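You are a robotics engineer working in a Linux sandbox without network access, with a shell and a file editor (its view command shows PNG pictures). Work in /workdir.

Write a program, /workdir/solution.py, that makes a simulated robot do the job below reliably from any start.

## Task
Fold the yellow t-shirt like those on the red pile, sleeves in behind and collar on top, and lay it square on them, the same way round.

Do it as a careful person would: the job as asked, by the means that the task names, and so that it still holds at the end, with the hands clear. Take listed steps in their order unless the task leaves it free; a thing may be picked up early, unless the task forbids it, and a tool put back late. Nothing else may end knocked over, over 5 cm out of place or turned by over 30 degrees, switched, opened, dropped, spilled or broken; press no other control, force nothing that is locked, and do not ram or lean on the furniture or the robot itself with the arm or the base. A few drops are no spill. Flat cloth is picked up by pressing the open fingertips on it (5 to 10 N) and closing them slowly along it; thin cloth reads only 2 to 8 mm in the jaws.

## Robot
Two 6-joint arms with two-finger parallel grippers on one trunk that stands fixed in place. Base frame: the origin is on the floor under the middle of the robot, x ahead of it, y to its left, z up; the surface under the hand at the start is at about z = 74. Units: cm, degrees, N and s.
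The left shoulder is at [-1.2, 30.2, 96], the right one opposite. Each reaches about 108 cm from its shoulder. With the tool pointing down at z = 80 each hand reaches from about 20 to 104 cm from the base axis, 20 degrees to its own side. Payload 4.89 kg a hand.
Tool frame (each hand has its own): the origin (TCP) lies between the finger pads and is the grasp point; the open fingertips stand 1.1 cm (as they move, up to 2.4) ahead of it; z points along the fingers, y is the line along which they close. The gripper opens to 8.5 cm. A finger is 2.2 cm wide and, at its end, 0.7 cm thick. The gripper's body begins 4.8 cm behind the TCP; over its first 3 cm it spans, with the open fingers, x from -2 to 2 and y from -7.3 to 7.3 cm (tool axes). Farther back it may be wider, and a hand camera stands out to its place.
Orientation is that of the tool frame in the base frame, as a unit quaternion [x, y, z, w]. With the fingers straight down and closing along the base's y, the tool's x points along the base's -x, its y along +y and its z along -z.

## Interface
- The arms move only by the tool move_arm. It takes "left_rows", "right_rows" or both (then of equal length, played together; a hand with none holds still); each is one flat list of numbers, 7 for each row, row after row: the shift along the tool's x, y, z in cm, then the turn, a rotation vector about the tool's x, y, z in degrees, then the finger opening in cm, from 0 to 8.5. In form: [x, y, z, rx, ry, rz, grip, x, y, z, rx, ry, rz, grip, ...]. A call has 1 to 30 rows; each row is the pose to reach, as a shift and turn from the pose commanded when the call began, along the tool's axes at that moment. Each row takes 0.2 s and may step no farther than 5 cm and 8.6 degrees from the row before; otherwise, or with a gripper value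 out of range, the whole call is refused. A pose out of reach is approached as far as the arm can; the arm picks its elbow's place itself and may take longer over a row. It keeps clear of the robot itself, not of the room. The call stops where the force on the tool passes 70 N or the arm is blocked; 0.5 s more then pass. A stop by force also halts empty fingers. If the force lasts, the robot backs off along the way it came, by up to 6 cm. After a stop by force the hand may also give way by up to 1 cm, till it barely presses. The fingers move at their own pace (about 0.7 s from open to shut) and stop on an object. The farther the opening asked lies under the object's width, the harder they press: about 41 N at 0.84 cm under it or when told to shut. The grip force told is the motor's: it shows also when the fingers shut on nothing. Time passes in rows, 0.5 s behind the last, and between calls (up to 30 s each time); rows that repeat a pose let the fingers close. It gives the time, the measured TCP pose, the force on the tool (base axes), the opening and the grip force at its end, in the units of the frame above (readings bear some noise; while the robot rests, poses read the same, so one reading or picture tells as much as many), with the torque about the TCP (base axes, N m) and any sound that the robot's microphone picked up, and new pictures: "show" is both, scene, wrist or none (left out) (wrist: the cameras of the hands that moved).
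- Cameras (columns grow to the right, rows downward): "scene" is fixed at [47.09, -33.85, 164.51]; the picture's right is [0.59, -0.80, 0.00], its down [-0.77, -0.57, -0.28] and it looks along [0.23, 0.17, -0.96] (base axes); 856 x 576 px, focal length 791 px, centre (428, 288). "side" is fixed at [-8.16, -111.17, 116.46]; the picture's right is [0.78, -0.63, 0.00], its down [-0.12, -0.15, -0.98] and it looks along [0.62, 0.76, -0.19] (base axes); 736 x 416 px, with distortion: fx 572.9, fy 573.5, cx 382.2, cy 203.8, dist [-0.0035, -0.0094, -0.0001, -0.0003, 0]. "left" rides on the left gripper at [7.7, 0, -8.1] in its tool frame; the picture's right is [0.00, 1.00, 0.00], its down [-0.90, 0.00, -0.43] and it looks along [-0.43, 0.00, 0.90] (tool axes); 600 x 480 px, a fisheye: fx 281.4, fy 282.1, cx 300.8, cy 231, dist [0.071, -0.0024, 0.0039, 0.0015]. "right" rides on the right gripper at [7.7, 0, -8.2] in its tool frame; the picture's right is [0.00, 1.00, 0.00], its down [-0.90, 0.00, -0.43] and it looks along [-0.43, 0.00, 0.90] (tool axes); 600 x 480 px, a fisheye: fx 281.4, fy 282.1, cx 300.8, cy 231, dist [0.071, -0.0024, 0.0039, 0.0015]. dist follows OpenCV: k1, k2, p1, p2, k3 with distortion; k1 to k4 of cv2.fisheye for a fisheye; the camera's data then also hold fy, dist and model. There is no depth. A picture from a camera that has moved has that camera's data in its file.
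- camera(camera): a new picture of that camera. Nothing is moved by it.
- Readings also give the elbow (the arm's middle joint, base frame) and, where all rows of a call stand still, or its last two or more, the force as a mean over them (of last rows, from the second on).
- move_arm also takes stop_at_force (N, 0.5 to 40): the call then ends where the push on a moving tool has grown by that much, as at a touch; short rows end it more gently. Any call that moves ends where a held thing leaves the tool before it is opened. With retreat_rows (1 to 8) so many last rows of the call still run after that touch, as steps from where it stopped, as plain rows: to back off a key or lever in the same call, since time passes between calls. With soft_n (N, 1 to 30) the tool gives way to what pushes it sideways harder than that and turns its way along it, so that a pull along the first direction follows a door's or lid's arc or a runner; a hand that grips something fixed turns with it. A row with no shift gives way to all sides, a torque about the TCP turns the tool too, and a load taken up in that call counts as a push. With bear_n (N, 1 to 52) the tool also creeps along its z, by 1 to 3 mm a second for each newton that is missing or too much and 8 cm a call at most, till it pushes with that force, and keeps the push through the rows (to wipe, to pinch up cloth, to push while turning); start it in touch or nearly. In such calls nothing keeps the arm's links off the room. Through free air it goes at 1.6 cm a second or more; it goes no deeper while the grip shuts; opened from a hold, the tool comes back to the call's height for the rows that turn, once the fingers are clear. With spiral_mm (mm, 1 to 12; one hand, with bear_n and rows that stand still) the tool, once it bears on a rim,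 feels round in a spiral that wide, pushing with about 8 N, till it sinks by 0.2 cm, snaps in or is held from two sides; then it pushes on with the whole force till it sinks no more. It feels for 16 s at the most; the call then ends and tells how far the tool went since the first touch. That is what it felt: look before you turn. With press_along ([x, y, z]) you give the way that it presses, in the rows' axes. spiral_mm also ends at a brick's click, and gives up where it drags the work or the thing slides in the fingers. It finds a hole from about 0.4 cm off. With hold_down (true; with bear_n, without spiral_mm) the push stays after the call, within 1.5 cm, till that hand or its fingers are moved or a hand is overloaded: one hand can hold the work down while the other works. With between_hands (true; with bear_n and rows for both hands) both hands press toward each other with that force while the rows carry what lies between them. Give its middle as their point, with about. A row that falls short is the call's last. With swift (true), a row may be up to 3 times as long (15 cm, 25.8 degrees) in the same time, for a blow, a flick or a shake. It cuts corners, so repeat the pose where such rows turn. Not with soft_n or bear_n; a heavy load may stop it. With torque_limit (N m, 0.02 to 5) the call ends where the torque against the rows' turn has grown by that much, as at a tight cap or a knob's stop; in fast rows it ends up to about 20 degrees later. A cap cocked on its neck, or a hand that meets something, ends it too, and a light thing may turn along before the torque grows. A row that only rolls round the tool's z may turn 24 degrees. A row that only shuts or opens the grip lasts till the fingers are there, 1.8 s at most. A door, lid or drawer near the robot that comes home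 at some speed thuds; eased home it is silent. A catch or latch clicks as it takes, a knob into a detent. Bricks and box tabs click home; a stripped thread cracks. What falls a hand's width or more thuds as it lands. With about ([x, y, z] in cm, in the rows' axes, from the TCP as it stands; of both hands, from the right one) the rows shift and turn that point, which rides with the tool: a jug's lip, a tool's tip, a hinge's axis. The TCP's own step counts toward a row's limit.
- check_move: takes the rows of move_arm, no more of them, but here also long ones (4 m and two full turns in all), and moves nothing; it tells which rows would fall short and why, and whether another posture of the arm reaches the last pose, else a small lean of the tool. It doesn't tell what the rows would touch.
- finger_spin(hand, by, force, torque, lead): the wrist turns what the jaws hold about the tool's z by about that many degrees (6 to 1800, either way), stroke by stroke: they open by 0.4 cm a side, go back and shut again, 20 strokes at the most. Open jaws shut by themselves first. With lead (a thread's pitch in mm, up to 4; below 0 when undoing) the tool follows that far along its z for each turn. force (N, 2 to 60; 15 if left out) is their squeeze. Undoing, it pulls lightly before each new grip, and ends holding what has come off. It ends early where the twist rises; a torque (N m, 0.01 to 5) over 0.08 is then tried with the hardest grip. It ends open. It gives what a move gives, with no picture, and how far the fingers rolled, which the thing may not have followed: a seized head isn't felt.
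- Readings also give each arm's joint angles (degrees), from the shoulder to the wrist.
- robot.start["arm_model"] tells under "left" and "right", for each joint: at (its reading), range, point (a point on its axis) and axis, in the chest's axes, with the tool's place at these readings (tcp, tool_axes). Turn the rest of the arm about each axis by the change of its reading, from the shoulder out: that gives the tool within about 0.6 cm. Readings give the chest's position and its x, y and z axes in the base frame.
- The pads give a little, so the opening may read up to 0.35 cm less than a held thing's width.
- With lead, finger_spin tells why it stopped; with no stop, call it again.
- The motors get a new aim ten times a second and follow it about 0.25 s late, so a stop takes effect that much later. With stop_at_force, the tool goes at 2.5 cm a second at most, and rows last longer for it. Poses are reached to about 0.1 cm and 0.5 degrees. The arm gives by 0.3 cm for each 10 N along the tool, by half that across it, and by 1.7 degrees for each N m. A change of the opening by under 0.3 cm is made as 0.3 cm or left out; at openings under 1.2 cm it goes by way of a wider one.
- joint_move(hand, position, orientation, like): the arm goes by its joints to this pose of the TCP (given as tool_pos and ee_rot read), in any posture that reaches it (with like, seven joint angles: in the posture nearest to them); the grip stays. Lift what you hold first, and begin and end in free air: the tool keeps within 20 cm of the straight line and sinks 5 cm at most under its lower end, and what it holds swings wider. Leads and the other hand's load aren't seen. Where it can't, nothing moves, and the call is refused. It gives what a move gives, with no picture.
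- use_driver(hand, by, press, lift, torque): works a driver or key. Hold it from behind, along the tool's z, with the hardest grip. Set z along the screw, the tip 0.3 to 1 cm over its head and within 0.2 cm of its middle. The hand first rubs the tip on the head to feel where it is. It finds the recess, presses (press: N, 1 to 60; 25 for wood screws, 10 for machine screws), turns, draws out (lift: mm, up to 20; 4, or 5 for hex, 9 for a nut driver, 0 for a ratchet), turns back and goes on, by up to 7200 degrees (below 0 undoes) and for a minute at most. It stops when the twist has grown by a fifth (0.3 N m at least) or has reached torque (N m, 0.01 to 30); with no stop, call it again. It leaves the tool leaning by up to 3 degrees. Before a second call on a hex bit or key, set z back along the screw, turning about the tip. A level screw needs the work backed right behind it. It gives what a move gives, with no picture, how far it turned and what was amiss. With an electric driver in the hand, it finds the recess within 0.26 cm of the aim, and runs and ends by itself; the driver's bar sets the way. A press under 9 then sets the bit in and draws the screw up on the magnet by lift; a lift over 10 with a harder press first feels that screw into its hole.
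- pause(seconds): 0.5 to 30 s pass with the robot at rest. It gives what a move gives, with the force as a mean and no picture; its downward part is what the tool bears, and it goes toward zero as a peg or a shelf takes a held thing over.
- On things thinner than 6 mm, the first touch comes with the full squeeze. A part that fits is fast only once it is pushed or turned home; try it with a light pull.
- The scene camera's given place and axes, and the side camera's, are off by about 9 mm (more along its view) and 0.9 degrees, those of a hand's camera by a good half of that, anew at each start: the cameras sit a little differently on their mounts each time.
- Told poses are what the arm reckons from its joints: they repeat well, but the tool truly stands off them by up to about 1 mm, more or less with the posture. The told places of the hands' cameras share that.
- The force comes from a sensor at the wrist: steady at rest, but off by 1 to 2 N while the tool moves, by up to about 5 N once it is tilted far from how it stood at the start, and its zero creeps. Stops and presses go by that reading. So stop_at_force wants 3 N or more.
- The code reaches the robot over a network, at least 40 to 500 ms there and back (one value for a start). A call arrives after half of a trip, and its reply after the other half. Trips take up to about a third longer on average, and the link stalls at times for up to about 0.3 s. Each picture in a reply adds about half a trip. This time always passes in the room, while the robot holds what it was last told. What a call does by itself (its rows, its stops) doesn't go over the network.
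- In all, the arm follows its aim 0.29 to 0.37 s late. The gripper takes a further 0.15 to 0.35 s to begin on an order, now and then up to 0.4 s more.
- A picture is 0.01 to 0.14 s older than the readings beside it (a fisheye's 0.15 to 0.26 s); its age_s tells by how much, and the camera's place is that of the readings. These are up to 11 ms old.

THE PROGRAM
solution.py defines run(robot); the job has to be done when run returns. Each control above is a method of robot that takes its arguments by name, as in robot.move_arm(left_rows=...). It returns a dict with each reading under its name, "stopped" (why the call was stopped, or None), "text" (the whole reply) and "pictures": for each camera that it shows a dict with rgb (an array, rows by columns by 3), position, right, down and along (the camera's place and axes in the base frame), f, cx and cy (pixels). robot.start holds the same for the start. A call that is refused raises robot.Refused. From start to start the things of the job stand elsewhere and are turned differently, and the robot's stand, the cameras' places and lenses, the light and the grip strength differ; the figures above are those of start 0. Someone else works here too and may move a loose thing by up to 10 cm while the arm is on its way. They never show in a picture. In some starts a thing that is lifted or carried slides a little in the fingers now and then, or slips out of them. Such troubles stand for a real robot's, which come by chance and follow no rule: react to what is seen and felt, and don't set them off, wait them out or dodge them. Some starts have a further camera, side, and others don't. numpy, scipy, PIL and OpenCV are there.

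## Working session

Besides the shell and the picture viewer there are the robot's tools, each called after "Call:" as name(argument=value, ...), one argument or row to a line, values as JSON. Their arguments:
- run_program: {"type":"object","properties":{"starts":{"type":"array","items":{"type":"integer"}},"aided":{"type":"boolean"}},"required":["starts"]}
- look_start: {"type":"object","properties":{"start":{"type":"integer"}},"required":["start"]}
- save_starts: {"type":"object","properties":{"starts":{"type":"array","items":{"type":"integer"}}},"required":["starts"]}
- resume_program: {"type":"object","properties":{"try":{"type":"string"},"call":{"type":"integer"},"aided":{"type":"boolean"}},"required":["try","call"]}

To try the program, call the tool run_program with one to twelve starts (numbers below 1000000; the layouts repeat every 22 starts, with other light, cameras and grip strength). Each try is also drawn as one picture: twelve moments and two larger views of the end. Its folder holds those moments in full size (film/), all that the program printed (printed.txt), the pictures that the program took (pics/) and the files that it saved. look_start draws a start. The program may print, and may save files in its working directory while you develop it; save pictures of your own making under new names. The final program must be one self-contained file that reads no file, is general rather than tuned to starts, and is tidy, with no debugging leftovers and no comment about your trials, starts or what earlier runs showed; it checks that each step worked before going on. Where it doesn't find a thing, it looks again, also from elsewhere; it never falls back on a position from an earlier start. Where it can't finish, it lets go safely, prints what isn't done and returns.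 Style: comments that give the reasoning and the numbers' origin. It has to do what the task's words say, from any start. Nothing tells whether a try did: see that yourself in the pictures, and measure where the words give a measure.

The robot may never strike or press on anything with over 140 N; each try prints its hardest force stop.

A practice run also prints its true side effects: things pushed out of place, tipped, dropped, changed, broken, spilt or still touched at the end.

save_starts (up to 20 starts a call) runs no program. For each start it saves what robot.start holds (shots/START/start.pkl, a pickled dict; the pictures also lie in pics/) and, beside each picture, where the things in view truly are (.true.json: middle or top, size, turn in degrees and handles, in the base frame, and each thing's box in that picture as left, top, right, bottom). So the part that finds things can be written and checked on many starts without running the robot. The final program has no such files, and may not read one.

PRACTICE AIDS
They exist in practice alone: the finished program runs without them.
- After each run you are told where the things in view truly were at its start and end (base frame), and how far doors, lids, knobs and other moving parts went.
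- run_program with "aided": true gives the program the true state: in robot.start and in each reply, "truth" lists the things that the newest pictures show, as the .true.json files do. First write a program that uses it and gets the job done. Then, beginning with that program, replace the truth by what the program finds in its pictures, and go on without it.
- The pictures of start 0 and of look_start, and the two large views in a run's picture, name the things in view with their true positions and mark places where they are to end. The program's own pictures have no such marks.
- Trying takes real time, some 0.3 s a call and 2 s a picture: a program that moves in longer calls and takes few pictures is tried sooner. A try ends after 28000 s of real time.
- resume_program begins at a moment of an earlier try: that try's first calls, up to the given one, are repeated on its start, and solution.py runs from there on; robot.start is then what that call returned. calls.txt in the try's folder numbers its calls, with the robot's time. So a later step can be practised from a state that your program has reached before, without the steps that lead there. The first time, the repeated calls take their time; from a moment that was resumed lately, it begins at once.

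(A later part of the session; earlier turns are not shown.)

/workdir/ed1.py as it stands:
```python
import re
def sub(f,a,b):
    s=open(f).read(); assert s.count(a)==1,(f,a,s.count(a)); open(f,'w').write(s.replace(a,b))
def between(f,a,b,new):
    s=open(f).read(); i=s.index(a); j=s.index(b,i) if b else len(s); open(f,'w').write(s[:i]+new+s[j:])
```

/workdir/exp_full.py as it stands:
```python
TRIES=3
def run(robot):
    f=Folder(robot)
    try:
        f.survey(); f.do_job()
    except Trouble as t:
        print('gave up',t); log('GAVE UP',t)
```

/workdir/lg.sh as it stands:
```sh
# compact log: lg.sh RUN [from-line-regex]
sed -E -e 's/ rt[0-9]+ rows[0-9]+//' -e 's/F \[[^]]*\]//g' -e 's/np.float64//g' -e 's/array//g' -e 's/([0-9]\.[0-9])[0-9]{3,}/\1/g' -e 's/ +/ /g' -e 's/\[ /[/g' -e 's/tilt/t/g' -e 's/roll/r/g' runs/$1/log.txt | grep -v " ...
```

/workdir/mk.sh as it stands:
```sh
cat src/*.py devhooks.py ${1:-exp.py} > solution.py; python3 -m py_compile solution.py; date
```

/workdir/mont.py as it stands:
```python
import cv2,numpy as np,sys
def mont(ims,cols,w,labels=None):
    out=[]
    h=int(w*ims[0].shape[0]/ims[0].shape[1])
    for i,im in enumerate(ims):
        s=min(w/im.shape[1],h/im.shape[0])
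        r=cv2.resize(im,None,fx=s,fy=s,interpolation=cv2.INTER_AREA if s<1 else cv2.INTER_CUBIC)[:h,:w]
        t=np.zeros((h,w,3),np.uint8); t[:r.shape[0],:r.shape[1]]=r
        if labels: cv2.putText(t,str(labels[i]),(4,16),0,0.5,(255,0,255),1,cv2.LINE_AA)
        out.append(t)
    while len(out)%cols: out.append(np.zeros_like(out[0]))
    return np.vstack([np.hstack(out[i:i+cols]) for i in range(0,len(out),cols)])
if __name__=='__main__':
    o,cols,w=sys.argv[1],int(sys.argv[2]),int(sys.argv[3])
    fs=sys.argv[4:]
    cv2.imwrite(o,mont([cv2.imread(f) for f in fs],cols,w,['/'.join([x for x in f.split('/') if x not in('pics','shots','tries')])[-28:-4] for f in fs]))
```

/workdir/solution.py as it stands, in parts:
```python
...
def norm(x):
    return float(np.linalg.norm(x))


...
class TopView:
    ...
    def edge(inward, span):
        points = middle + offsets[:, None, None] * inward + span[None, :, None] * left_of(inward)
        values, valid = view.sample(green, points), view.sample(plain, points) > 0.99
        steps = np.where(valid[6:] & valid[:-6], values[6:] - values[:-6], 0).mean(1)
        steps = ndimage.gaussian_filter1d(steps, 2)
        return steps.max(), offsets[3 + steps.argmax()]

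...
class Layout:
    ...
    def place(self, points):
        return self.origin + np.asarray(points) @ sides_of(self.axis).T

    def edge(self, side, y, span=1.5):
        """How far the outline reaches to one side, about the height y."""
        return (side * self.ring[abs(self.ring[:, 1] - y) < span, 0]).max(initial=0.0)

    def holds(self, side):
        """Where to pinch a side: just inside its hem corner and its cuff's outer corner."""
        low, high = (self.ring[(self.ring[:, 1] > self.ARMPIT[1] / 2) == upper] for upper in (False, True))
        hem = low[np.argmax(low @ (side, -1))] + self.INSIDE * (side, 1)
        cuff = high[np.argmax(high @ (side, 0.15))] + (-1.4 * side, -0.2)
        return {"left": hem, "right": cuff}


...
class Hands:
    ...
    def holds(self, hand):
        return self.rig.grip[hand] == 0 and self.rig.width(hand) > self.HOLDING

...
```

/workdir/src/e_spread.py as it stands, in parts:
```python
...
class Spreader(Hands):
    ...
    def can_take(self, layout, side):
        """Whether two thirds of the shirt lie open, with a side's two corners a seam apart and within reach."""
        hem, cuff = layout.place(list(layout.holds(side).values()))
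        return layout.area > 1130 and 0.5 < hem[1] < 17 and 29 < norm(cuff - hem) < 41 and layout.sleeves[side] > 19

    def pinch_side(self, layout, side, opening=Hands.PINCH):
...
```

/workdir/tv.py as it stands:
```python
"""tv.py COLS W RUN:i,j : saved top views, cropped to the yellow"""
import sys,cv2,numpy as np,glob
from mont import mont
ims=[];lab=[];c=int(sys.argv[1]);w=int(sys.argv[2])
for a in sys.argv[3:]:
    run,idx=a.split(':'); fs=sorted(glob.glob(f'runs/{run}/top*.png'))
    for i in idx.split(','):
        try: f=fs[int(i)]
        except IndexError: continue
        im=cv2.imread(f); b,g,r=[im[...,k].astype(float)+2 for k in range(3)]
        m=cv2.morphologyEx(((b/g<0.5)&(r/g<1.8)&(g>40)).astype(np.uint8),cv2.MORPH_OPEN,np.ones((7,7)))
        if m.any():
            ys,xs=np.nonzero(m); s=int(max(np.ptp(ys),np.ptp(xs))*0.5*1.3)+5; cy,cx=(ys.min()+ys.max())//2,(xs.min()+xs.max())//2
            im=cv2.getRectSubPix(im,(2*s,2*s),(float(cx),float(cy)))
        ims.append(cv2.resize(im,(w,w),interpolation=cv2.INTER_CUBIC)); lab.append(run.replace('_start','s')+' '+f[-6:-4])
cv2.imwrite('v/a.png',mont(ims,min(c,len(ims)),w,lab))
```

```bash
cd /workdir; cat > e.py <<'EOF'
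from ed1 import *
f='src/e_spread.py'
sub(f,'''        hem, cuff = layout.place(list(layout.holds(side).values()))
        return layout.area > 1130 and 0.5 < hem[1] < 17 and 29 < norm(cuff - hem) < 41 and layout.sleeves[side] > 19
''','''        if layout.area < 1130 or layout.sleeves[side] < 19 or layout.edge(side, 4, 4) < 8:
            return False
        hem, cuff = layout.place(list(layout.holds(side).values()))
        return 0.5 < hem[1] < 17 and 29 < norm(cuff - hem) < 41
''')
EOF
python3 e.py; sh mk.sh exp_full.py; python3 -m pyflakes solution.py 2>&1 | head; cat t8.py | head -50; cat fake.py
```

```text
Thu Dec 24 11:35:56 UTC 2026
python3.13: No module named pyflakes
from fake import *
import time
TRIES=1
r=Fake(12); f=Folder(r); r.rig=f.rig
z=np.load('runs/007_start12/frame.npz'); f.rig.set_frame(z['o'],z['f'])
v=runview('009_start12',None,scale=5)
f.view=lambda *a,**k:v
m=v.pile(); f.pile=Box(v.outline(m),heading(90)); print(f.pile.centre,f.pile.width,f.pile.length)
f.look(); L=Layout(v)
print('pinch'); f.pinch(right=(np.array([22,11.]),heading(200)))
print('trail'); tip,l=f.trail(); f.pinch(left=(np.array([28,10.]),heading(70)))
print('third'); f.third_corner(54.5); f.pinch(right=(np.array([37,15.]),heading(10)))
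print('lay'); t=time.process_time(); f.lay_out(); print(time.process_time()-t)
f.look()
print('side'); t=time.process_time(); f.fold_side(L,1,f.half_widths()); print(time.process_time()-t); f.look(); f.fold_side(L,-1,f.half_widths())
print('letgo'); f.pinch(left=(np.array([28,10.]),heading(70))); f.let_go()
fs=[x for x in sorted(glob.glob(f'runs/011_start12/pics/*_right.json')) if json.load(open(x))['position'][2]>125]
v=runview('011_start12',os.path.basename(fs[-2])[:-5],scale=5); f.pile.width=20.5; f.pile.length=23.5
print('half'); f.fold_half()
fs=[x for x in sorted(glob.glob(f'runs/014_start12/pics/*_right.json')) if json.load(open(x))['position'][2]>125]
v=runview('014_start12',os.path.basename(fs[-1])[:-5],scale=5); f.measure_pile=lambda xy:None
print('stack'); f.stack()
"""kinematic dry run: replays rows, no pictures"""
from dev import *
class Fake:
    Refused=RuntimeError
    def __init__(s,i=0):
        s.start=shot(i); s.now={k:v for k,v in s.start.items()}; s.t=0; s.rig=None
    def move_arm(s,**a):
        now=dict(s.now); n=0
        for h in('left','right'):
            if h+'_rows' in a:
                rows=np.array(a[h+'_rows']).reshape(-1,7); n=len(rows); assert n<=30
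                p=np.array(now[h+'_tool_pos']); R=Rotation.from_quat(now[h+'_ee_rot'])
                P=p+R.apply(rows[:,:3]); Q=R*Rotation.from_rotvec(rows[:,3:6],degrees=True)
                if s.rig:
                    rg=s.rig; sp=min(rg.arms[h].spare((x-rg.origin)@rg.frame,q.as_matrix()[:,2]@rg.frame) for x,q in zip(P,Q))
                    if sp<0.5: print('   !! reach',h,round(sp,1))
                now[h+'_tool_pos']=list(P[-1]); now[h+'_ee_rot']=list(Q[-1].as_quat()); now[h+'_grip_width']=max(rows[-1,6],0.3)
        s.t+=n*0.2+0.7; now['time_s']=s.t; now['stopped']=None; s.now=now; return now
```

Call:
run_program(
  starts=[44,45,46,48],
  aided=true,
)

```text
start 44: the program ran to its end; ended at 197 s after 50 calls; force stops 0; side effects: none; picture: runs/038_start44/film.png
truly, at the start (base frame, cm): yellow t-shirt middle [69.9, -32.2, 76.6], its own corners (two of the hem, then the upper outer ends) [[64.9, -28.9, 74.6], [70.3, -28.5, 74.2], [67.7, -34.9, 74.1], [82.0, -24.0, 74.7]], the middle of its top edge [75.3, -33.4, 74.2], 20% lying open; folded red t-shirt middle [45.0, -61.6, 77.1], turned -137.0 degrees; folded red t-shirt middle [44.9, -63.0, 75.0], turned -140.0 degrees
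truly, at the end (base frame, cm): yellow t-shirt middle [44.8, -61.6, 79.9], its own corners (two of the hem, then the upper outer ends) [[54.6, -66.1, 79.0], [50.1, -69.6, 79.7], [46.2, -58.1, 78.8], [45.2, -61.0, 80.1]], the middle of its top edge [51.2, -70.9, 78.4], 25% lying open; folded red t-shirt middle [45.0, -61.6, 77.1], turned -137.0 degrees; folded red t-shirt middle [44.9, -63.0, 75.0], turned -140.0 degrees
final [ 0.6 -0.  -1.7  1.5] 0.6 -0.3

start 45: the program ran to its end; ended at 201 s after 50 calls; force stops 0; side effects: none; picture: runs/038_start45/film.png
truly, at the start (base frame, cm): yellow t-shirt middle [67.7, -35.4, 76.6], its own corners (two of the hem, then the upper outer ends) [[62.4, -32.6, 74.6], [67.7, -31.7, 74.2], [65.7, -38.3, 74.1], [78.8, -26.0, 74.7]], the middle of its top edge [73.2, -36.1, 74.2], 20% lying open; folded red t-shirt middle [38.8, -66.1, 77.1], turned -128.0 degrees; folded red t-shirt middle [39.7, -67.2, 75.0], turned -130.0 degrees
truly, at the end (base frame, cm): yellow t-shirt middle [39.6, -67.4, 80.1], its own corners (two of the hem, then the upper outer ends) [[51.0, -68.4, 78.3], [39.0, -83.7, 75.4], [40.5, -67.7, 79.0], [39.8, -68.7, 79.7]], the middle of its top edge [45.8, -74.5, 79.1], 25% lying open; folded red t-shirt middle [38.8, -66.1, 77.1], turned -128.0 degrees; folded red t-shirt middle [39.7, -67.2, 75.0], turned -130.0 degrees
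final [-0.4  0.1 -2.5  1.1] 0.1 -1.0

start 46: the program ran to its end; ended at 202 s after 50 calls; force stops 0; side effects: none; picture: runs/038_start46/film.png
truly, at the start (base frame, cm): yellow t-shirt middle [78.9, -34.7, 76.6], its own corners (two of the hem, then the upper outer ends) [[73.3, -32.7, 74.6], [78.4, -31.0, 74.2], [77.4, -37.9, 74.1], [88.7, -23.9, 74.7]], the middle of its top edge [84.5, -34.6, 74.2], 20% lying open; folded red t-shirt middle [58.4, -67.9, 77.1], turned -150.0 degrees; folded red t-shirt middle [58.0, -69.2, 75.0], turned -153.0 degrees
truly, at the end (base frame, cm): yellow t-shirt middle [58.0, -68.8, 80.0], its own corners (two of the hem, then the upper outer ends) [[67.1, -76.5, 78.0], [59.5, -78.6, 80.3], [61.1, -64.9, 79.1], [58.4, -71.4, 79.5]], the middle of its top edge [62.8, -79.3, 78.0], 25% lying open; folded red t-shirt middle [58.3, -67.8, 77.1], turned -150.0 degrees; folded red t-shirt middle [58.0, -69.2, 75.0], turned -153.0 degrees; checked napkin middle [76.2, -95.6, 75.5], its own corners [[76.9, -90.8, 74.1], [85.4, -91.6, 74.1], [86.1, -102.5, 74.1], [62.6, -95.3, 74.1]], 33% lying open
final [-0.8  0.1 -1.4  1.8] -0.7 0.4

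start 48: the program ran to its end; ended at 429 s after 104 calls; force stops 0; side effects: none; picture: runs/038_start48/film.png
truly, at the start (base frame, cm): yellow t-shirt middle [74.4, -39.2, 76.6], its own corners (two of the hem, then the upper outer ends) [[68.4, -39.4, 74.6], [72.6, -35.9, 74.2], [74.1, -42.7, 74.1], [79.6, -25.5, 74.7]], the middle of its top edge [79.5, -37.1, 74.2], 20% lying open; folded red t-shirt middle [49.4, -72.0, 77.1], turned -164.0 degrees; folded red t-shirt middle [49.3, -72.8, 75.0], turned -167.0 degrees
truly, at the end (base frame, cm): yellow t-shirt middle [82.2, -54.0, 75.8], its own corners (two of the hem, then the upper outer ends) [[77.3, -38.7, 74.6], [67.5, -55.0, 74.2], [81.7, -55.8, 77.2], [84.9, -32.0, 75.5]], the middle of its top edge [77.7, -57.8, 77.5], 34% lying open; table caddy leaflet middle [104.6, -73.4, 87.3], turned -135.0 degrees; folded red t-shirt middle [49.4, -72.0, 77.1], turned -164.0 degrees; folded red t-shirt middle [49.3, -72.8, 75.0], turned -167.0 degrees
again: no two corners of the shirt were found
again: no two corners of the shirt were found
again: no two corners of the shirt were found
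gave up too many steps went wrong
```

```bash
cd /workdir; for s in 44 45 46; do echo == $s; sh lg.sh 038_start$s 200 | grep -v '^t[0-9]'; done; echo; sh lg.sh 038_start48 200 | grep -v '^t[0-9]'; python3 tv.py 6 280 038_start44:-7,-6,-5,-4,-3,-1 038_start45:-7,-6,-5,-4,-3,-1 038_start46:-7,-6,-5,-4,-3,-1; ls runs/038_start44/*.png
```

```text
== 44
 SHORT right [46.8 41.2 -0.6] [46.8 41.2 2.3] right joints allow a turn about the tool's z of: [150.0, -190.0] | stopped in row 10 (right hand): the force on the tool changed by as much as was asked; 
table [82.1 1.2 73.9] camera [0.1 0.2] [([70.9, 18.6]), ([70.7, 18.2])]
 SHORT right [70.8 18.4 3.4] [70.8 18.4 6.5] right joints allow a turn about the tool's z of: [170.0, -170.0] | stopped in row 10 (right hand): the force on the tool changed by as much as was asked; t
pile 4.1 [70.8 18.4] 87.5 20.6 23.4
layout [6.6 -13. ] 51.2 5.9 {-1: (28.9), 1: (28.6)} {-1: (10.3), 1: (14.0)} False 352.28
tips [(([45.4, 13.9, 3.7]), 98), (([17.8, 17.5, 1.4]), 89), (([33.3, 2.7, 1.5]), 78), (([31. , 26.7, 1.2]), 72), (([38.5, 5.6, 2.5]), 62)]
trail [31.8 7.2] [-0.5 -0.9] 70.0 55.4
third [37.9 14.6] [0.7 -0.7] 80.5 16.9
layout [26.7 4. ] 88.7 0.6 {-1: (1.4), 1: (0.6)} {-1: (26.1), 1: (25.7)} False 1728.08
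fold {'left': (([41.5, 5.3]), ([0., 1.])), 'right': (([51.8, 36.5]), ([0., 1.]))} {'left': (4.2), 'right': (12.3)} {'left': 0.0, 'right': (-1.0)} 8.0
layout [32.9 3.6] 87.3 {-1: (0.5)} {-1: (25.6)} {'left': (11.8), 'right': (12.4)} {'left': (9.3), 'right': (10.8)}
fold {'left': (([17.6, 5.4]), ([-0.1, 1. ])), 'right': (([10.4, 40.2]), ([0., 1.]))} {'left': (6.5), 'right': (12.9)} {'left': 0.0, 'right': (1.6)} 0.0
strip [34.1 26.7] 88.4 21.3 48.2 0.7 -1.8
half {'left': (([26.4, 3.8]), ([1., -0.])), 'right': (([41.7, 4. ]), ([-1., 0.]))} [33.9 18.4] {'left': (19.5), 'right': (18.9)}
pile 4.1 [70.8 18.4] 87.4 20.6 23.4
packet [33.7 6.7] 87.9 22.0 22.2 0.5 edge 0.1 3.8 18.3
follow [436.7 416.9 416.6 412.3] [0.2 -0.5]
final [0.6 -0. -1.7 1.5] 0.5 -0.2 1.5
== 45
 SHORT right [54.2 41. -0.6] [54.1 41.1 2.3] right joints allow a turn about the tool's z of: [160.0, -190.0] | stopped in row 11 (right hand): the force on the tool changed by as much as was asked; t
table [83.2 2.5 73.9] camera [0.2 -0.1] [([79.9, 18.1]), ([79.6, 18.2])]
 SHORT right [79.7 18.1 3.4] [79.7 18. 6.1] right joints allow a turn about the tool's z of: [180.0, -160.0] | stopped in row 13 (right hand): the force on the tool changed by as much as was asked; th
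pile 3.6 [79.8 18.1] 98.1 21.0 23.8
layout [15.8 -14.8] 58.1 5.6 {-1: (28.6), 1: (28.4)} {-1: (10.8), 1: (13.8)} False 356.6
tips [(([50.9, 16.1, 3.8]), 98), (([22.8, 16.6, 1.9]), 89), (([40.1, 3.8, 1.8]), 80), (([35. , 27.4, 1.6]), 68), (([44.6, 7.1, 2.6]), 61)]
trail [34.2 7. ] [-0.4 -0.9] 74.9 54.8
third [36.6 13.9] [0.7 -0.8] 70.8 16.3
layout [28.7 5.7] 91.8 0.4 {-1: (1.5), 1: (1.1)} {-1: (27.0), 1: (26.3)} False 1766.4
fold {'left': (([43.4, 7.8]), ([-0., 1.])), 'right': (([52.6, 40. ]), ([-0., 1.]))} {'left': (4.0), 'right': (12.7)} {'left': 0.0, 'right': (-1.0)} 8.0
layout [34.2 5.8] 89.5 {-1: (0.8)} {-1: (26.0)} {'left': (12.6), 'right': (12.7)} {'left': (9.5), 'right': (11.0)}
fold {'left': (([19.1, 6.9]), ([0., 1.])), 'right': (([9.9, 40.2]), ([0., 1.]))} {'left': (6.6), 'right': (13.1)} {'left': 0.0, 'right': (0.2)} 0.0
strip [35.5 29.1] 93.8 21.7 47.8 1.4 -2.3
half {'left': (([27.8, 6.5]), ([1. , 0.1])), 'right': (([43.4, 6.8]), ([-1. , -0.1]))} [36.2 18.9] {'left': (17.8), 'right': (18.5)}
pile 3.6 [79.8 18.1] 97.9 21.0 23.8
packet [35.9 7.8] 92.7 23.3 21.9 0.7 edge 0.4 2.9 19.0
follow [425.5 408.9 409.2 403.8] [0.5 -0.8]
final [-0.4 0.1 -2.5 1.1] 0.0 -0.9 -10.7
== 46
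 SHORT right [46.4 43.4 -0.6] [46.4 43.4 2.4] right joints allow a turn about the tool's z of: [150.0, -190.0] | stopped in row 10 (right hand): the force on the tool changed by as much as was asked; 
table [85.1 4.7 74. ] camera [0.3 -0.2] [([70.7, 32.3]), ([70.2, 32.7])]
 SHORT right [70.4 32.5 3.4] [70.4 32.5 6.4] right joints allow a turn about the tool's z of: [170.0, -180.0] | stopped in row 11 (right hand): the force on the tool changed by as much as was asked; t
pile 3.9 [70.4 32.4] 74.1 19.8 22.4
layout [14.2 -10. ] 62.4 4.0 {-1: (28.5), 1: (29.3)} {-1: (11.7), 1: (11.3)} False 335.16
tips [(([45.4, 25.5, 1.8]), 99), (([17.6, 22.1, 0.1]), 90), (([36.2, 11.7, 0.2]), 82), (([28.3, 34.5, -0.3]), 69), (([40.5, 15.6, 0.8]), 66)]
trail [33.2 9.6] [-0.4 -0.9] 75.0 53.4
third [39.3 13.1] [0.8 -0.7] 77.3 15.8
layout [25.5 2.7] 87.0 0.5 {-1: (1.6), 1: (2.2)} {-1: (25.4), 1: (25.5)} False 1616.12
fold {'left': (([40.4, 3.6]), ([0.1, 1. ])), 'right': (([51.4, 35.7]), ([0.1, 1. ]))} {'left': (4.6), 'right': (12.4)} {'left': 0.0, 'right': (-0.4)} 8.0
layout [32.6 1.3] 85.6 {-1: (0.8)} {-1: (25.5)} {'left': (10.0), 'right': (9.9)} {'left': (8.9), 'right': (10.4)}
fold {'left': (([17.9, 4.1]), ([-0.1, 1. ])), 'right': (([11.3, 38.9]), ([-0.1, 1. ]))} {'left': (6.1), 'right': (12.2)} {'left': 0.0, 'right': (1.4)} 0.0
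strip [34.2 25. ] 89.9 18.1 46.3 1.8 -1.3
half {'left': (([27.5, 3. ]), ([1., -0.])), 'right': (([40. , 3.1]), ([-1., 0.]))} [34.2 17.4] {'left': (18.5), 'right': (18.3)}
pile 3.9 [70.4 32.5] 74.1 19.8 22.4
packet [34.7 7.1] 87.9 19.1 21.9 1.0 edge 0.3 3.3 18.4
follow [397. 374.6 375.3 370. ] [0. 0.5]
final [-0.8 0.1 -1.4 1.8] -0.6 0.4 -0.8

 SHORT right [52.8 43.6 -0.6] [52.7 43.7 2.4] right joints allow a turn about the tool's z of: [160.0, -190.0] | stopped in row 10 (right hand): the force on the tool changed by as much as was asked; 
table [82.2 1. 74. ] camera [-0.8 -0.3] [([74.6, 27.3]), ([76.1, 27.9])]
 SHORT right [75.3 27.6 3.4] [75.4 27.6 6.3] right joints allow a turn about the tool's z of: [180.0, -170.0] | stopped in row 11 (right hand): the force on the tool changed by as much as was asked; t
pile 3.8 [75.3 27.4] 60.7 19.7 22.3
layout [26.2 -14.3] 74.6 4.6 {-1: (27.1), 1: (30.6)} {-1: (13.0), 1: (9.2)} False 333.84
tips [(([45.5, 29.1, 1.7]), 98), (([21.5, 17.7, 0.1]), 90), (([42. , 12.7, 0.1]), 84), (([24.7, 20.2, 3.4]), 72), (([44.6, 18. , 0.6]), 68)]
trail [41.1 17.2] [-0.3 -1. ] 75.9 43.9
trail [30.5 20.1] [-0.4 -0.9] 51.9 45.5
trail [32.5 15.5] [-0.3 -1. ] 77.0 48.2
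trail [30.7 15.2] [0.1 -1. ] 80.7 49.2
third [31.4 28.8] [1. 0.1] 84.9 29.9
TROUBLE no two corners of the shirt were found
layout [28.3 1.4] 96.7 9.9 {-1: (6.8), 1: (20.0)} {-1: (9.7), 1: (5.5)} False 518.36
tips [(([21.7, 52.5, -1. ]), 115), (([30.9, 29.5, -1. ]), 84), (([10.9, 4.9, -1. ]), 81), (([23.4, 5.8, -1. ]), 77), (([13.1, 23.2, -1. ]), 59)]
trail [37.5 8. ] [0.2 -1. ] 87.2 52.8
third [32. 28.9] [1. 0.1] 69.5 30.3
trail [21.7 27.2] [-0.9 -0.4] 105.9 45.6
trail [39.9 19. ] [0.1 -1. ] 54.7 42.5
trail [26.4 21.6] [-0.8 -0.6] 69.6 46.5
TROUBLE no two corners of the shirt were found
layout [17.9 16.7] 47.2 5.7 {-1: (18.4), 1: (12.9)} {-1: (9.3), 1: (12.3)} False 546.4
tips [(([28.3, 42.9, -0.6]), 79), (([44.1, 53.3, 2.6]), 79), (([35.1, 20.7, 0.1]), 67), (([26.3, 20.8, -1. ]), 65), (([53.8, 48.7, -0.6]), 47)]
trail [31.8 17.9] [-0.6 -0.8] 80.9 46.4
trail [25.5 22.2] [-0.3 -0.9] 69.7 46.7
trail [23. 25.1] [-0.3 -0.9] 72.9 46.0
trail [20.7 25.2] [-0.7 -0.7] 108.7 47.2
TROUBLE no two corners of the shirt were found
GAVE UP too many steps went wrong
runs/038_start44/film.png
runs/038_start44/top01.png
runs/038_start44/top02.png
runs/038_start44/top03.png
runs/038_start44/top04.png
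runs/038_start44/top05.png
runs/038_start44/top06.png
runs/038_start44/top07.png
runs/038_start44/top08.png
runs/038_start44/top09.png
runs/038_start44/top10.png
runs/038_start44/top11.png
runs/038_start44/top12.png
runs/038_start44/top13.png
runs/038_start44/top14.png
runs/038_start44/top15.png
runs/038_start44/top16.png
runs/038_start44/top17.png
runs/038_start44/top18.png
runs/038_start44/top19.png
```

View /workdir/v/a.png

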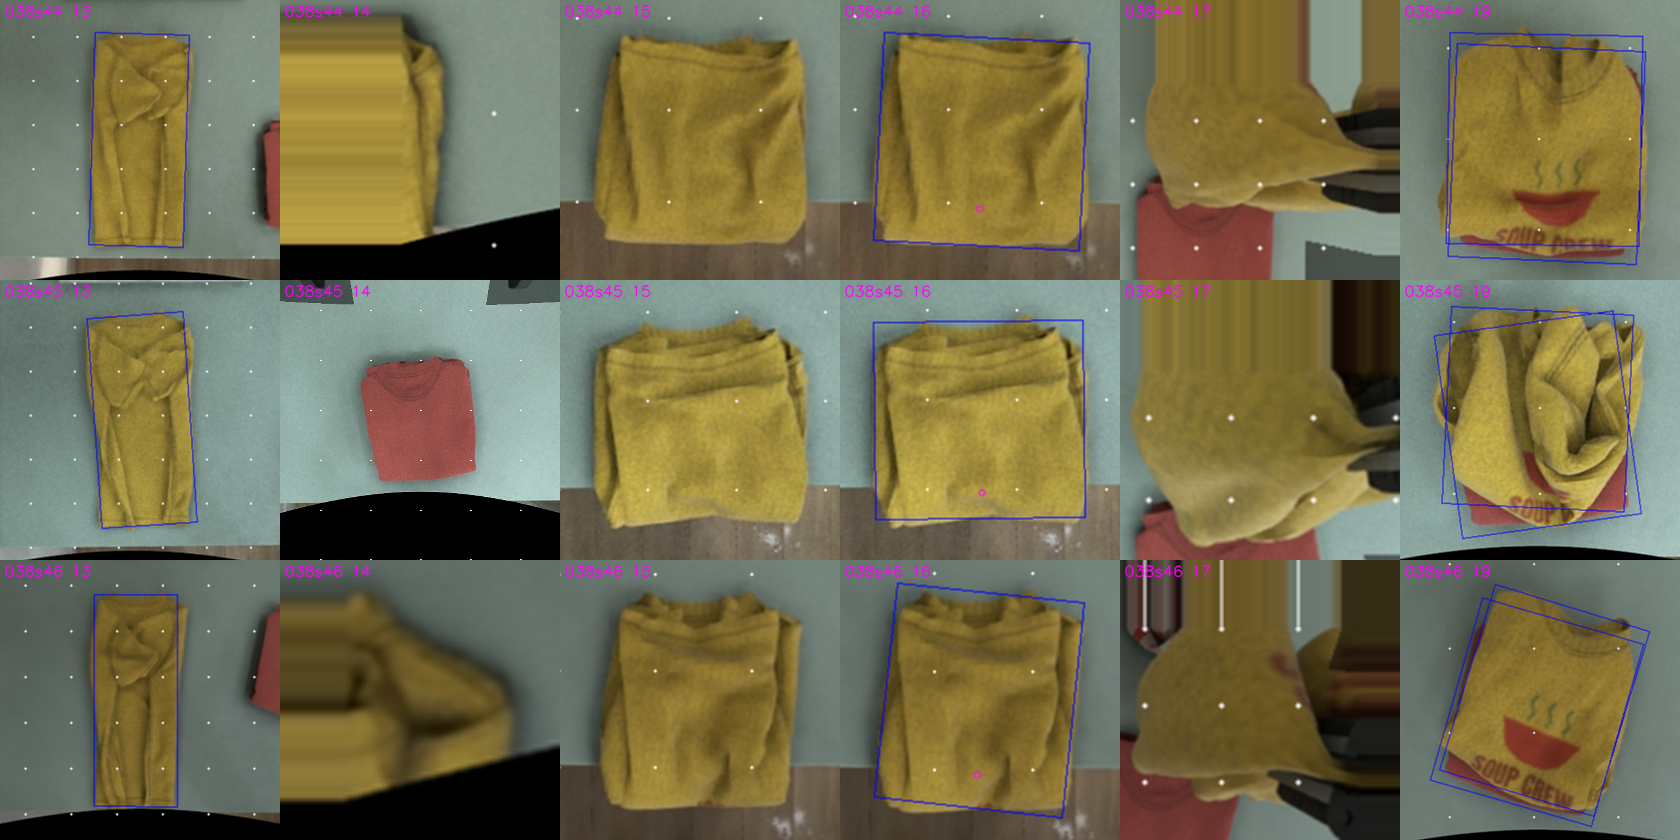

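View /workdir/runs/038_start45/film.png

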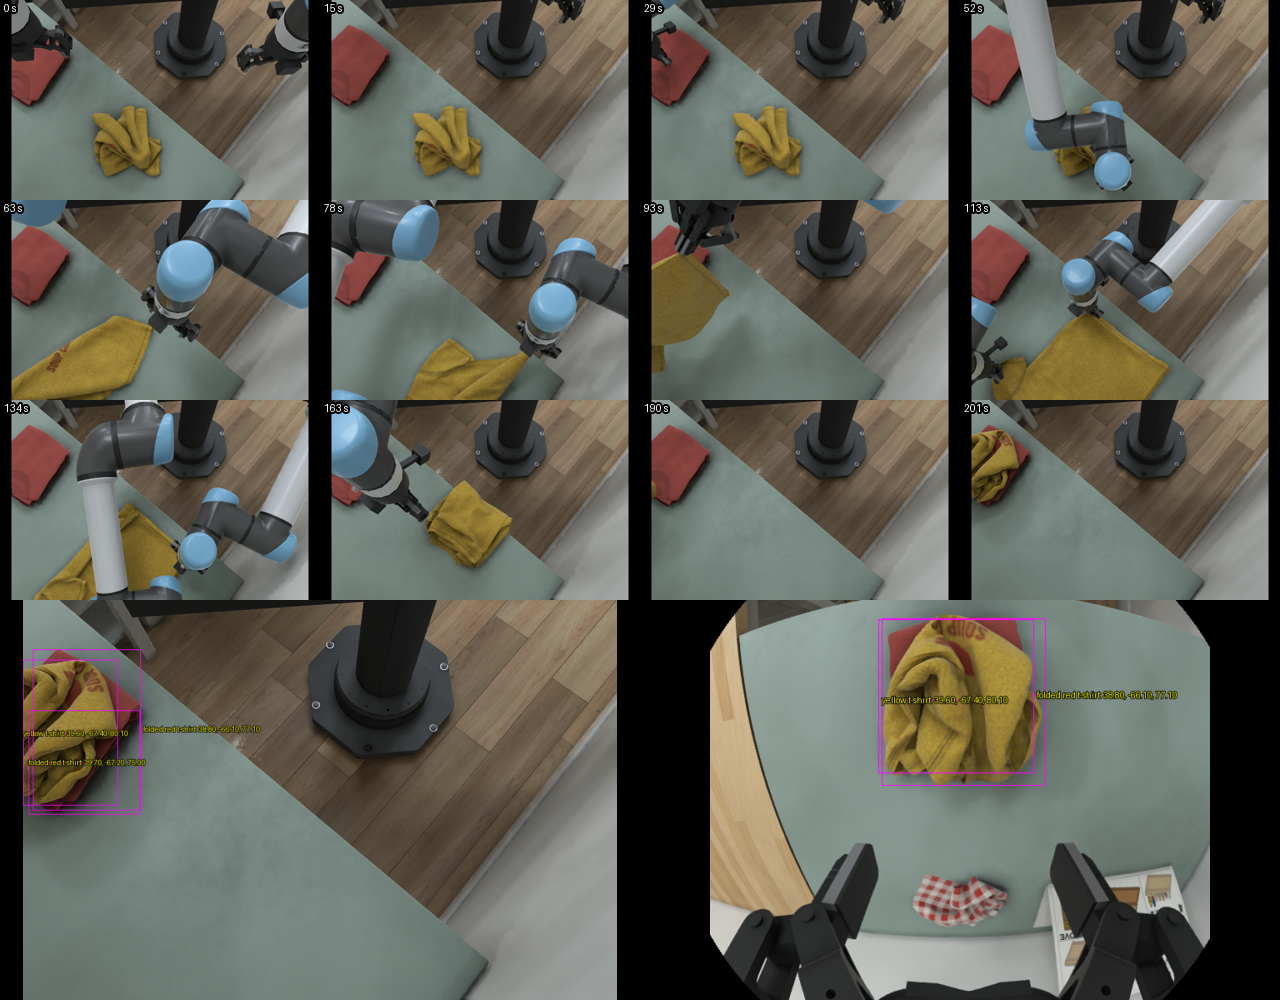

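```bash
cd /workdir; for s in 44 45 46; do sh lg.sh 038_start$s 200 xx | sed -E 's/^(t[0-9.]+) l .* r \[/\1 r [/' | tail -16; done;  sh lg.sh 038_start48 200 xx | head -60 | tail -36; ls runs/038_start45/pics | tail; cat rv.py fv.py
```

```text
t171.5 r [33.4 -0.5 0.4] t73 r30 w8.53 
 truth [40.1 17. 1.8] [32. 17.1 1.6] [37.1 3.6 1.8] [34.1 4.6 1.2] [33.3 17.2 0.3] 0.27 78.6
t174.3 r [33.4 -0.5 0.4] t73 r30 w0.75 
 truth [40. 16.9 1.8] [32. 16.9 1.6] [37. 3.2 1.7] [34.1 4.3 1. ] [33.3 17. 0.3] 0.27 78.6
t178.1 r [33.9 14.2 23.3] t0 r46 w0.67 
 truth [37.9 16.5 4.5] [32.5 15.5 5.7] [37. 15.9 19.4] [34.6 14. 18. ] [32.4 15. 5.4] 0.1 101.5
t185.8 r [71.5 34. 26.5] t0 r-91 w0.61 
 truth [67.1 30.8 6.6] [72. 32.5 8.6] [68.4 32.1 22.4] [70.7 34.3 21.1] [72.4 38.1 8.5] 0.11 104.6
follow [436.7 416.9 416.6 412.3] [0.2 -0.5]
t189.5 r [70.5 12.7 5.8] t22 r-94 w0.61 
 truth [67.1 28.3 5.3] [72.4 27.4 6.2] [67.4 16.6 4.8] [70. 17.8 5.8] [72.6 29.4 5.2] 0.2 85.4
t193.1 r [70.2 2.5 16.1] t0 r-94 w2.99 
 truth [67. 28.3 5.1] [72.6 27.6 5.8] [67.3 16.7 4.9] [70. 18. 6.2] [72.8 29.3 4.5] 0.25 83.4
t196.7 r [70.9 24.5 30. ] t0 r0 w8.47 
 truth [67. 28.3 5.1] [72.6 27.6 5.8] [67.3 16.7 4.9] [70. 18. 6.2] [72.8 29.3 4.5] 0.25 83.4
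final [0.6 -0. -1.7 1.5] 0.5 -0.2 1.5
t176.4 r [36.1 -0.1 0.3] t73 r41 w8.52 
 truth [40.8 17.4 0.9] [31.3 17.1 0.6] [37.3 6.3 1.3] [35.2 7.1 0.8] [35.6 18.2 0.3] 0.28 77.8
t179.1 r [36.1 -0.3 0.4] t73 r41 w0.48 
 truth [40.8 17.2 0.9] [31.4 17. 0.6] [37.3 6. 1.3] [35.2 7. 0.8] [35.7 18.1 0.3] 0.28 77.9
t182.8 r [35.5 15.1 23.9] t0 r51 w0.40 
 truth [40.7 17.7 4.3] [30.4 18. 4.1] [37. 16.1 17. ] [34.7 16.3 16.2] [34.1 15.3 5.1] 0.11 101.2
t190.7 r [77.6 33.8 26.7] t0 r-77 w0.40 
 truth [73.1 28.5 5.9] [84.6 34.4 5.4] [76.9 32.8 19.2] [78.8 32.8 18.6] [79.7 34.3 7.5] 0.12 103.8
follow [425.5 408.9 409.2 403.8] [0.5 -0.8]
t194.2 r [80.6 11.9 5.4] t10 r-65 w0.40 
 truth [72.7 28.2 4.5] [91.5 30.9 1.5] [79.6 20.3 5. ] [80.8 20.3 5.7] [80.7 28.9 5.4] 0.22 86.3
t197.4 r [82. 2.2 15.6] t10 r-64 w3.00 
 truth [72.5 28.2 4.4] [91.8 30.8 1.5] [79.6 20.4 5.1] [80.8 20.6 5.8] [80.5 29. 5.2] 0.25 85.5
t201.0 r [79.9 24.2 29.7] t0 r8 w8.52 
 truth [72.5 28.2 4.4] [91.8 30.8 1.5] [79.6 20.4 5.1] [80.8 20.6 5.8] [80.5 29. 5.2] 0.25 85.5
final [-0.4 0.1 -2.5 1.1] 0.0 -0.9 -10.7
t175.0 r [34.4 -0.4 0.4] t72 r27 w8.52 
 truth [38.5 18.2 1. ] [30.8 18. 0.5] [39. 4.3 1.6] [33.1 7.5 1.5] [34.9 18. 0.2] 0.25 78.4
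t178.1 r [34.4 -0.5 0.5] t72 r27 w0.83 
 truth [38.5 18.2 1. ] [30.7 18. 0.5] [38.8 4. 1.6] [33.2 7.4 1.4] [34.9 17.9 0.2] 0.25 78.4
t182.0 r [34.9 14.5 23.4] t0 r44 w0.80 
 truth [39.1 17. 2.6] [31.1 15.5 4.2] [39.3 15.2 18.5] [33.5 15.6 14.9] [34.2 16.2 3.9] 0.1 101.6
t190.2 r [74.5 47. 26.5] t0 r-107 w0.71 
 truth [70.6 44.3 4.9] [77.9 43.9 7. ] [70.5 47. 21.2] [75.6 44.9 17.6] [74.6 43.6 7.1] 0.1 104.5
follow [397. 374.6 375.3 370. ] [0. 0.5]
t194.2 r [68.7 26.2 5.6] t49 r-115 w0.71 
 truth [70.2 44.8 4.1] [77. 40.8 6.3] [66.2 32.3 5.1] [72.7 34.9 5.4] [75.2 43.6 4. ] 0.23 84.9
t197.3 r [66.1 17.7 15.8] t20 r-123 w3.04 
 truth [70.1 44.7 4. ] [77. 40.8 6.3] [66.2 32.3 5.1] [72.7 34.9 5.5] [75.2 43.6 4. ] 0.25 83.8
t201.5 r [70.5 38.6 29.8] t0 r-4 w8.52 
 truth [70.1 44.7 4. ] [77. 40.8 6.3] [66.2 32.3 5.1] [72.7 34.9 5.5] [75.2 43.6 4. ] 0.25 83.8
final [-0.8 0.1 -1.4 1.8] -0.6 0.4 -0.8
 truth [38.5 18.4 0.6] [33.1 18.9 0.2] [36.9 24.7 0.1] [20.8 16.7 0.7] [29.1 24.7 0.2] 0.2 82.0
pile 3.8 [75.3 27.4] 60.7 19.7 22.3
t38.8 l [36. -26. 26.] t0 r-1 w8.51 r [34.9 26.1 49.9] t2 r-33 w8.51 
 truth [38.5 18.4 0.6] [33.1 18.9 0.2] [36.9 24.7 0.1] [20.8 16.7 0.7] [29.1 24.7 0.2] 0.2 82.0
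layout [26.2 -14.3] 74.6 4.6 {-1: (27.1), 1: (30.6)} {-1: (13.0), 1: (9.2)} False 333.84
t41.7 l [36. -26. 26.] t0 r-1 w8.51 r [26.3 24.8 26. ] t0 r-39 w8.51 
 truth [38.5 18.4 0.6] [33.1 18.9 0.2] [36.9 24.7 0.1] [20.8 16.7 0.7] [29.1 24.7 0.2] 0.2 82.0
t44.0 l [36. -26. 26.] t0 r-1 w8.51 r [42.3 24.8 26.1] t0 r-28 w8.51 
 truth [38.5 18.4 0.6] [33.1 18.9 0.2] [36.9 24.7 0.1] [20.8 16.7 0.7] [29.1 24.7 0.2] 0.2 82.0
tips [(([45.5, 29.1, 1.7]), 98), (([21.5, 17.7, 0.1]), 90), (([42. , 12.7, 0.1]), 84), (([24.7, 20.2, 3.4]), 72), (([44.6, 18. , 0.6]), 68)]
t48.2 l [35.9 -26. 26. ] t0 r-1 w8.51 r [48.6 31.7 16. ] t0 r-69 w8.51 
 truth [38.5 18.4 0.6] [33.1 18.9 0.2] [36.9 24.7 0.1] [20.8 16.7 0.7] [29.1 24.7 0.2] 0.2 82.0
t52.5 l [35.9 -26.1 26. ] t0 r-1 w8.51 r [45.1 28.4 -0. ] t0 r-73 w0.32 
 truth [38.5 18.4 0.6] [33.2 19. 0.2] [36.9 24.7 0.1] [20.8 16.7 0.7] [29.1 24.7 0.2] 0.2 82.0
t60.6 l [35.9 -26.1 26. ] t0 r-1 w8.51 r [23. 4. 63.2] t17 r7 w0.29 
 truth [29. 7.2 30.5] [21.8 7.5 51.2] [20.1 6.6 46.6] [25.9 -3.6 21.1] [19. -0.3 35.4] 0.12 141.1
t66.5 l [28.9 6. 24. ] t8 r-5 w8.51 r [52.7 56. 17.1] t0 r-12 w0.29 
 truth [44.8 31.5 0.2] [55. 55.6 4.7] [52.2 54.5 0.1] [41. 17.6 0.4] [36.1 44.2 0.2] 0.32 95.4
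trail [41.1 17.2] [-0.3 -1. ] 75.9 43.9
t69.6 l [36.1 -26. 26. ] t0 r-1 w8.51 r [42. 40. 6.] t0 r-23 w0.29 
 truth [44.8 31.5 0.2] [46.7 49.8 6.7] [49. 52.6 4.5] [41.1 17.7 0.4] [36. 44. 0.2] 0.28 84.4
t71.9 l [36.1 -26. 26. ] t0 r-1 w8.51 r [42. 40. 14.] t0 r-23 w2.50 
 truth [44.8 31.5 0.2] [46.7 50.4 6. ] [48.8 53.2 3.7] [41.1 17.7 0.4] [36. 44. 0.2] 0.29 82.7
t74.5 l [36. -26. 26.] t0 r-1 w8.51 r [41.2 17.2 16. ] t0 r-47 w8.51 
 truth [44.8 31.5 0.2] [46.7 50.4 5.9] [48.8 53.2 3.7] [41.1 17.7 0.4] [36. 44. 0.2] 0.29 82.7
t82.6 l [36. -26. 26.] t0 r-1 w8.51 r [41.8 18. 0.1] t0 r-47 w0.45 
 truth [44.8 31.5 0.2] [46.7 50.4 6. ] [48.8 53.2 3.7] [41.8 17.9 0.9] [36. 44. 0.2] 0.28 82.7
t89.0 l [36. -26. 26.] t0 r-1 w8.51 r [22.6 4.3 62.7] t17 r6 w0.29 
 truth [12.3 -0.6 26.7] [24.6 8.4 8. ] [23.6 4.9 12.9] [22.8 4.3 63.4] [14.5 3.3 37.9] 0.11 138.5
t94.7 l [29.1 6. 24.3] t9 r-5 w8.51 r [52.5 56.1 17. ] t0 r-12 w0.29 
 truth [32.5 31.7 2.3] [31.7 20.6 0.2] [33.6 19.7 2.4] [52.5 56.2 17.7] [38.3 43.3 2.7] 0.34 92.6
trail [30.5 20.1] [-0.4 -0.9] 51.9 45.5
t97.7 l [36. -26. 26.] t0 r-1 w8.51 r [41.9 40. 6.1] t0 r-23 w0.29 
 truth [32.8 31.5 2.4] [31.7 20.6 0.2] [33.6 19.7 2.4] [42. 40.2 6.8] [38.4 43.1 2.1] 0.32 81.7
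t100.2 l [36. -26. 26.] t0 r-1 w8.51 r [42. 40. 14.1] t0 r-23 w2.50 
 truth [32.8 31.5 2.4] [31.7 20.6 0.2] [33.6 19.7 2.4] [42.1 40.9 3.3] [38.4 43.1 2.1] 0.32 79.6
061_right.json
061_right.png
062_right.json
062_right.png
065_right.json
065_right.png
069_right.json
069_right.png
072_right.json
072_right.png
"""rv.py run [pics...]: top views of the overhead pictures of a run"""
from dev import *
import sys
def overheads(run):
    out=[]
    for f in sorted(glob.glob(f'runs/{run}/pics/*_right.json')):
        c=json.load(open(f))
        if c['position'][2]>108 and c['along'][2]<-0.8: out.append(os.path.basename(f)[:-5])
    return out
ims=[];lab=[]
args=sys.argv[1:]; lo,hi=(-2,-6),(62,54); last=99; cols=3; w=560
while args[0].startswith('-'):
    o=args.pop(0)
    if o=='-w': lo,hi=(-2,-6),(98,56)
    if o[1]=='n': last=int(o[2:])
    if o[1]=='c': cols=int(o[2:]); w=min(800,1680//cols)
for run in args:
    for p in overheads(run)[-last:]:
        ims.append(draw(runview(run,p,lo,hi,0.3,w/(hi[0]-lo[0])))); lab.append(run+' '+p[:3])
cv2.imwrite('v/a.png',mont(ims,min(cols,len(ims)),w,lab))
"""fv.py run: montage of last pictures"""
import sys,glob,cv2
from mont import mont
ims=[];lab=[]
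for a in sys.argv[2:]:
    for f in sorted(glob.glob('runs/'+a)):
        ims.append(cv2.imread(f)); lab.append(f[5:].replace('_start','s').replace('pics/','').replace('film/',''))
c=int(sys.argv[1]); cv2.imwrite('v/a.png',mont(ims,c,min(856,1680//c),lab))
```

```bash
cd /workdir; python3 - <<'EOF'
import glob,cv2
from mont import mont
ims=[];lab=[]
for r in ['038_start44','038_start45','038_start46','029_start32']:
    fs=sorted(glob.glob(f'runs/{r}/pics/*_right.png'))[-3:]
    for f in fs: ims.append(cv2.imread(f)); lab.append(r+f[-13:-10])
cv2.imwrite('v/a.png',mont(ims,3,480,lab))
EOF
ls runs/038_start44/film runs/038_start46/film
```

```text
runs/038_start44/film:
00_0s.png
01_15s.png
02_35s.png
03_51s.png
04_62s.png
05_77s.png
06_96s.png
07_117s.png
08_137s.png
09_155s.png
10_185s.png
11_197s.png

runs/038_start46/film:
00_0s.png
01_16s.png
02_35s.png
03_53s.png
04_67s.png
05_84s.png
06_101s.png
07_116s.png
08_139s.png
09_158s.png
10_189s.png
11_202s.png
```

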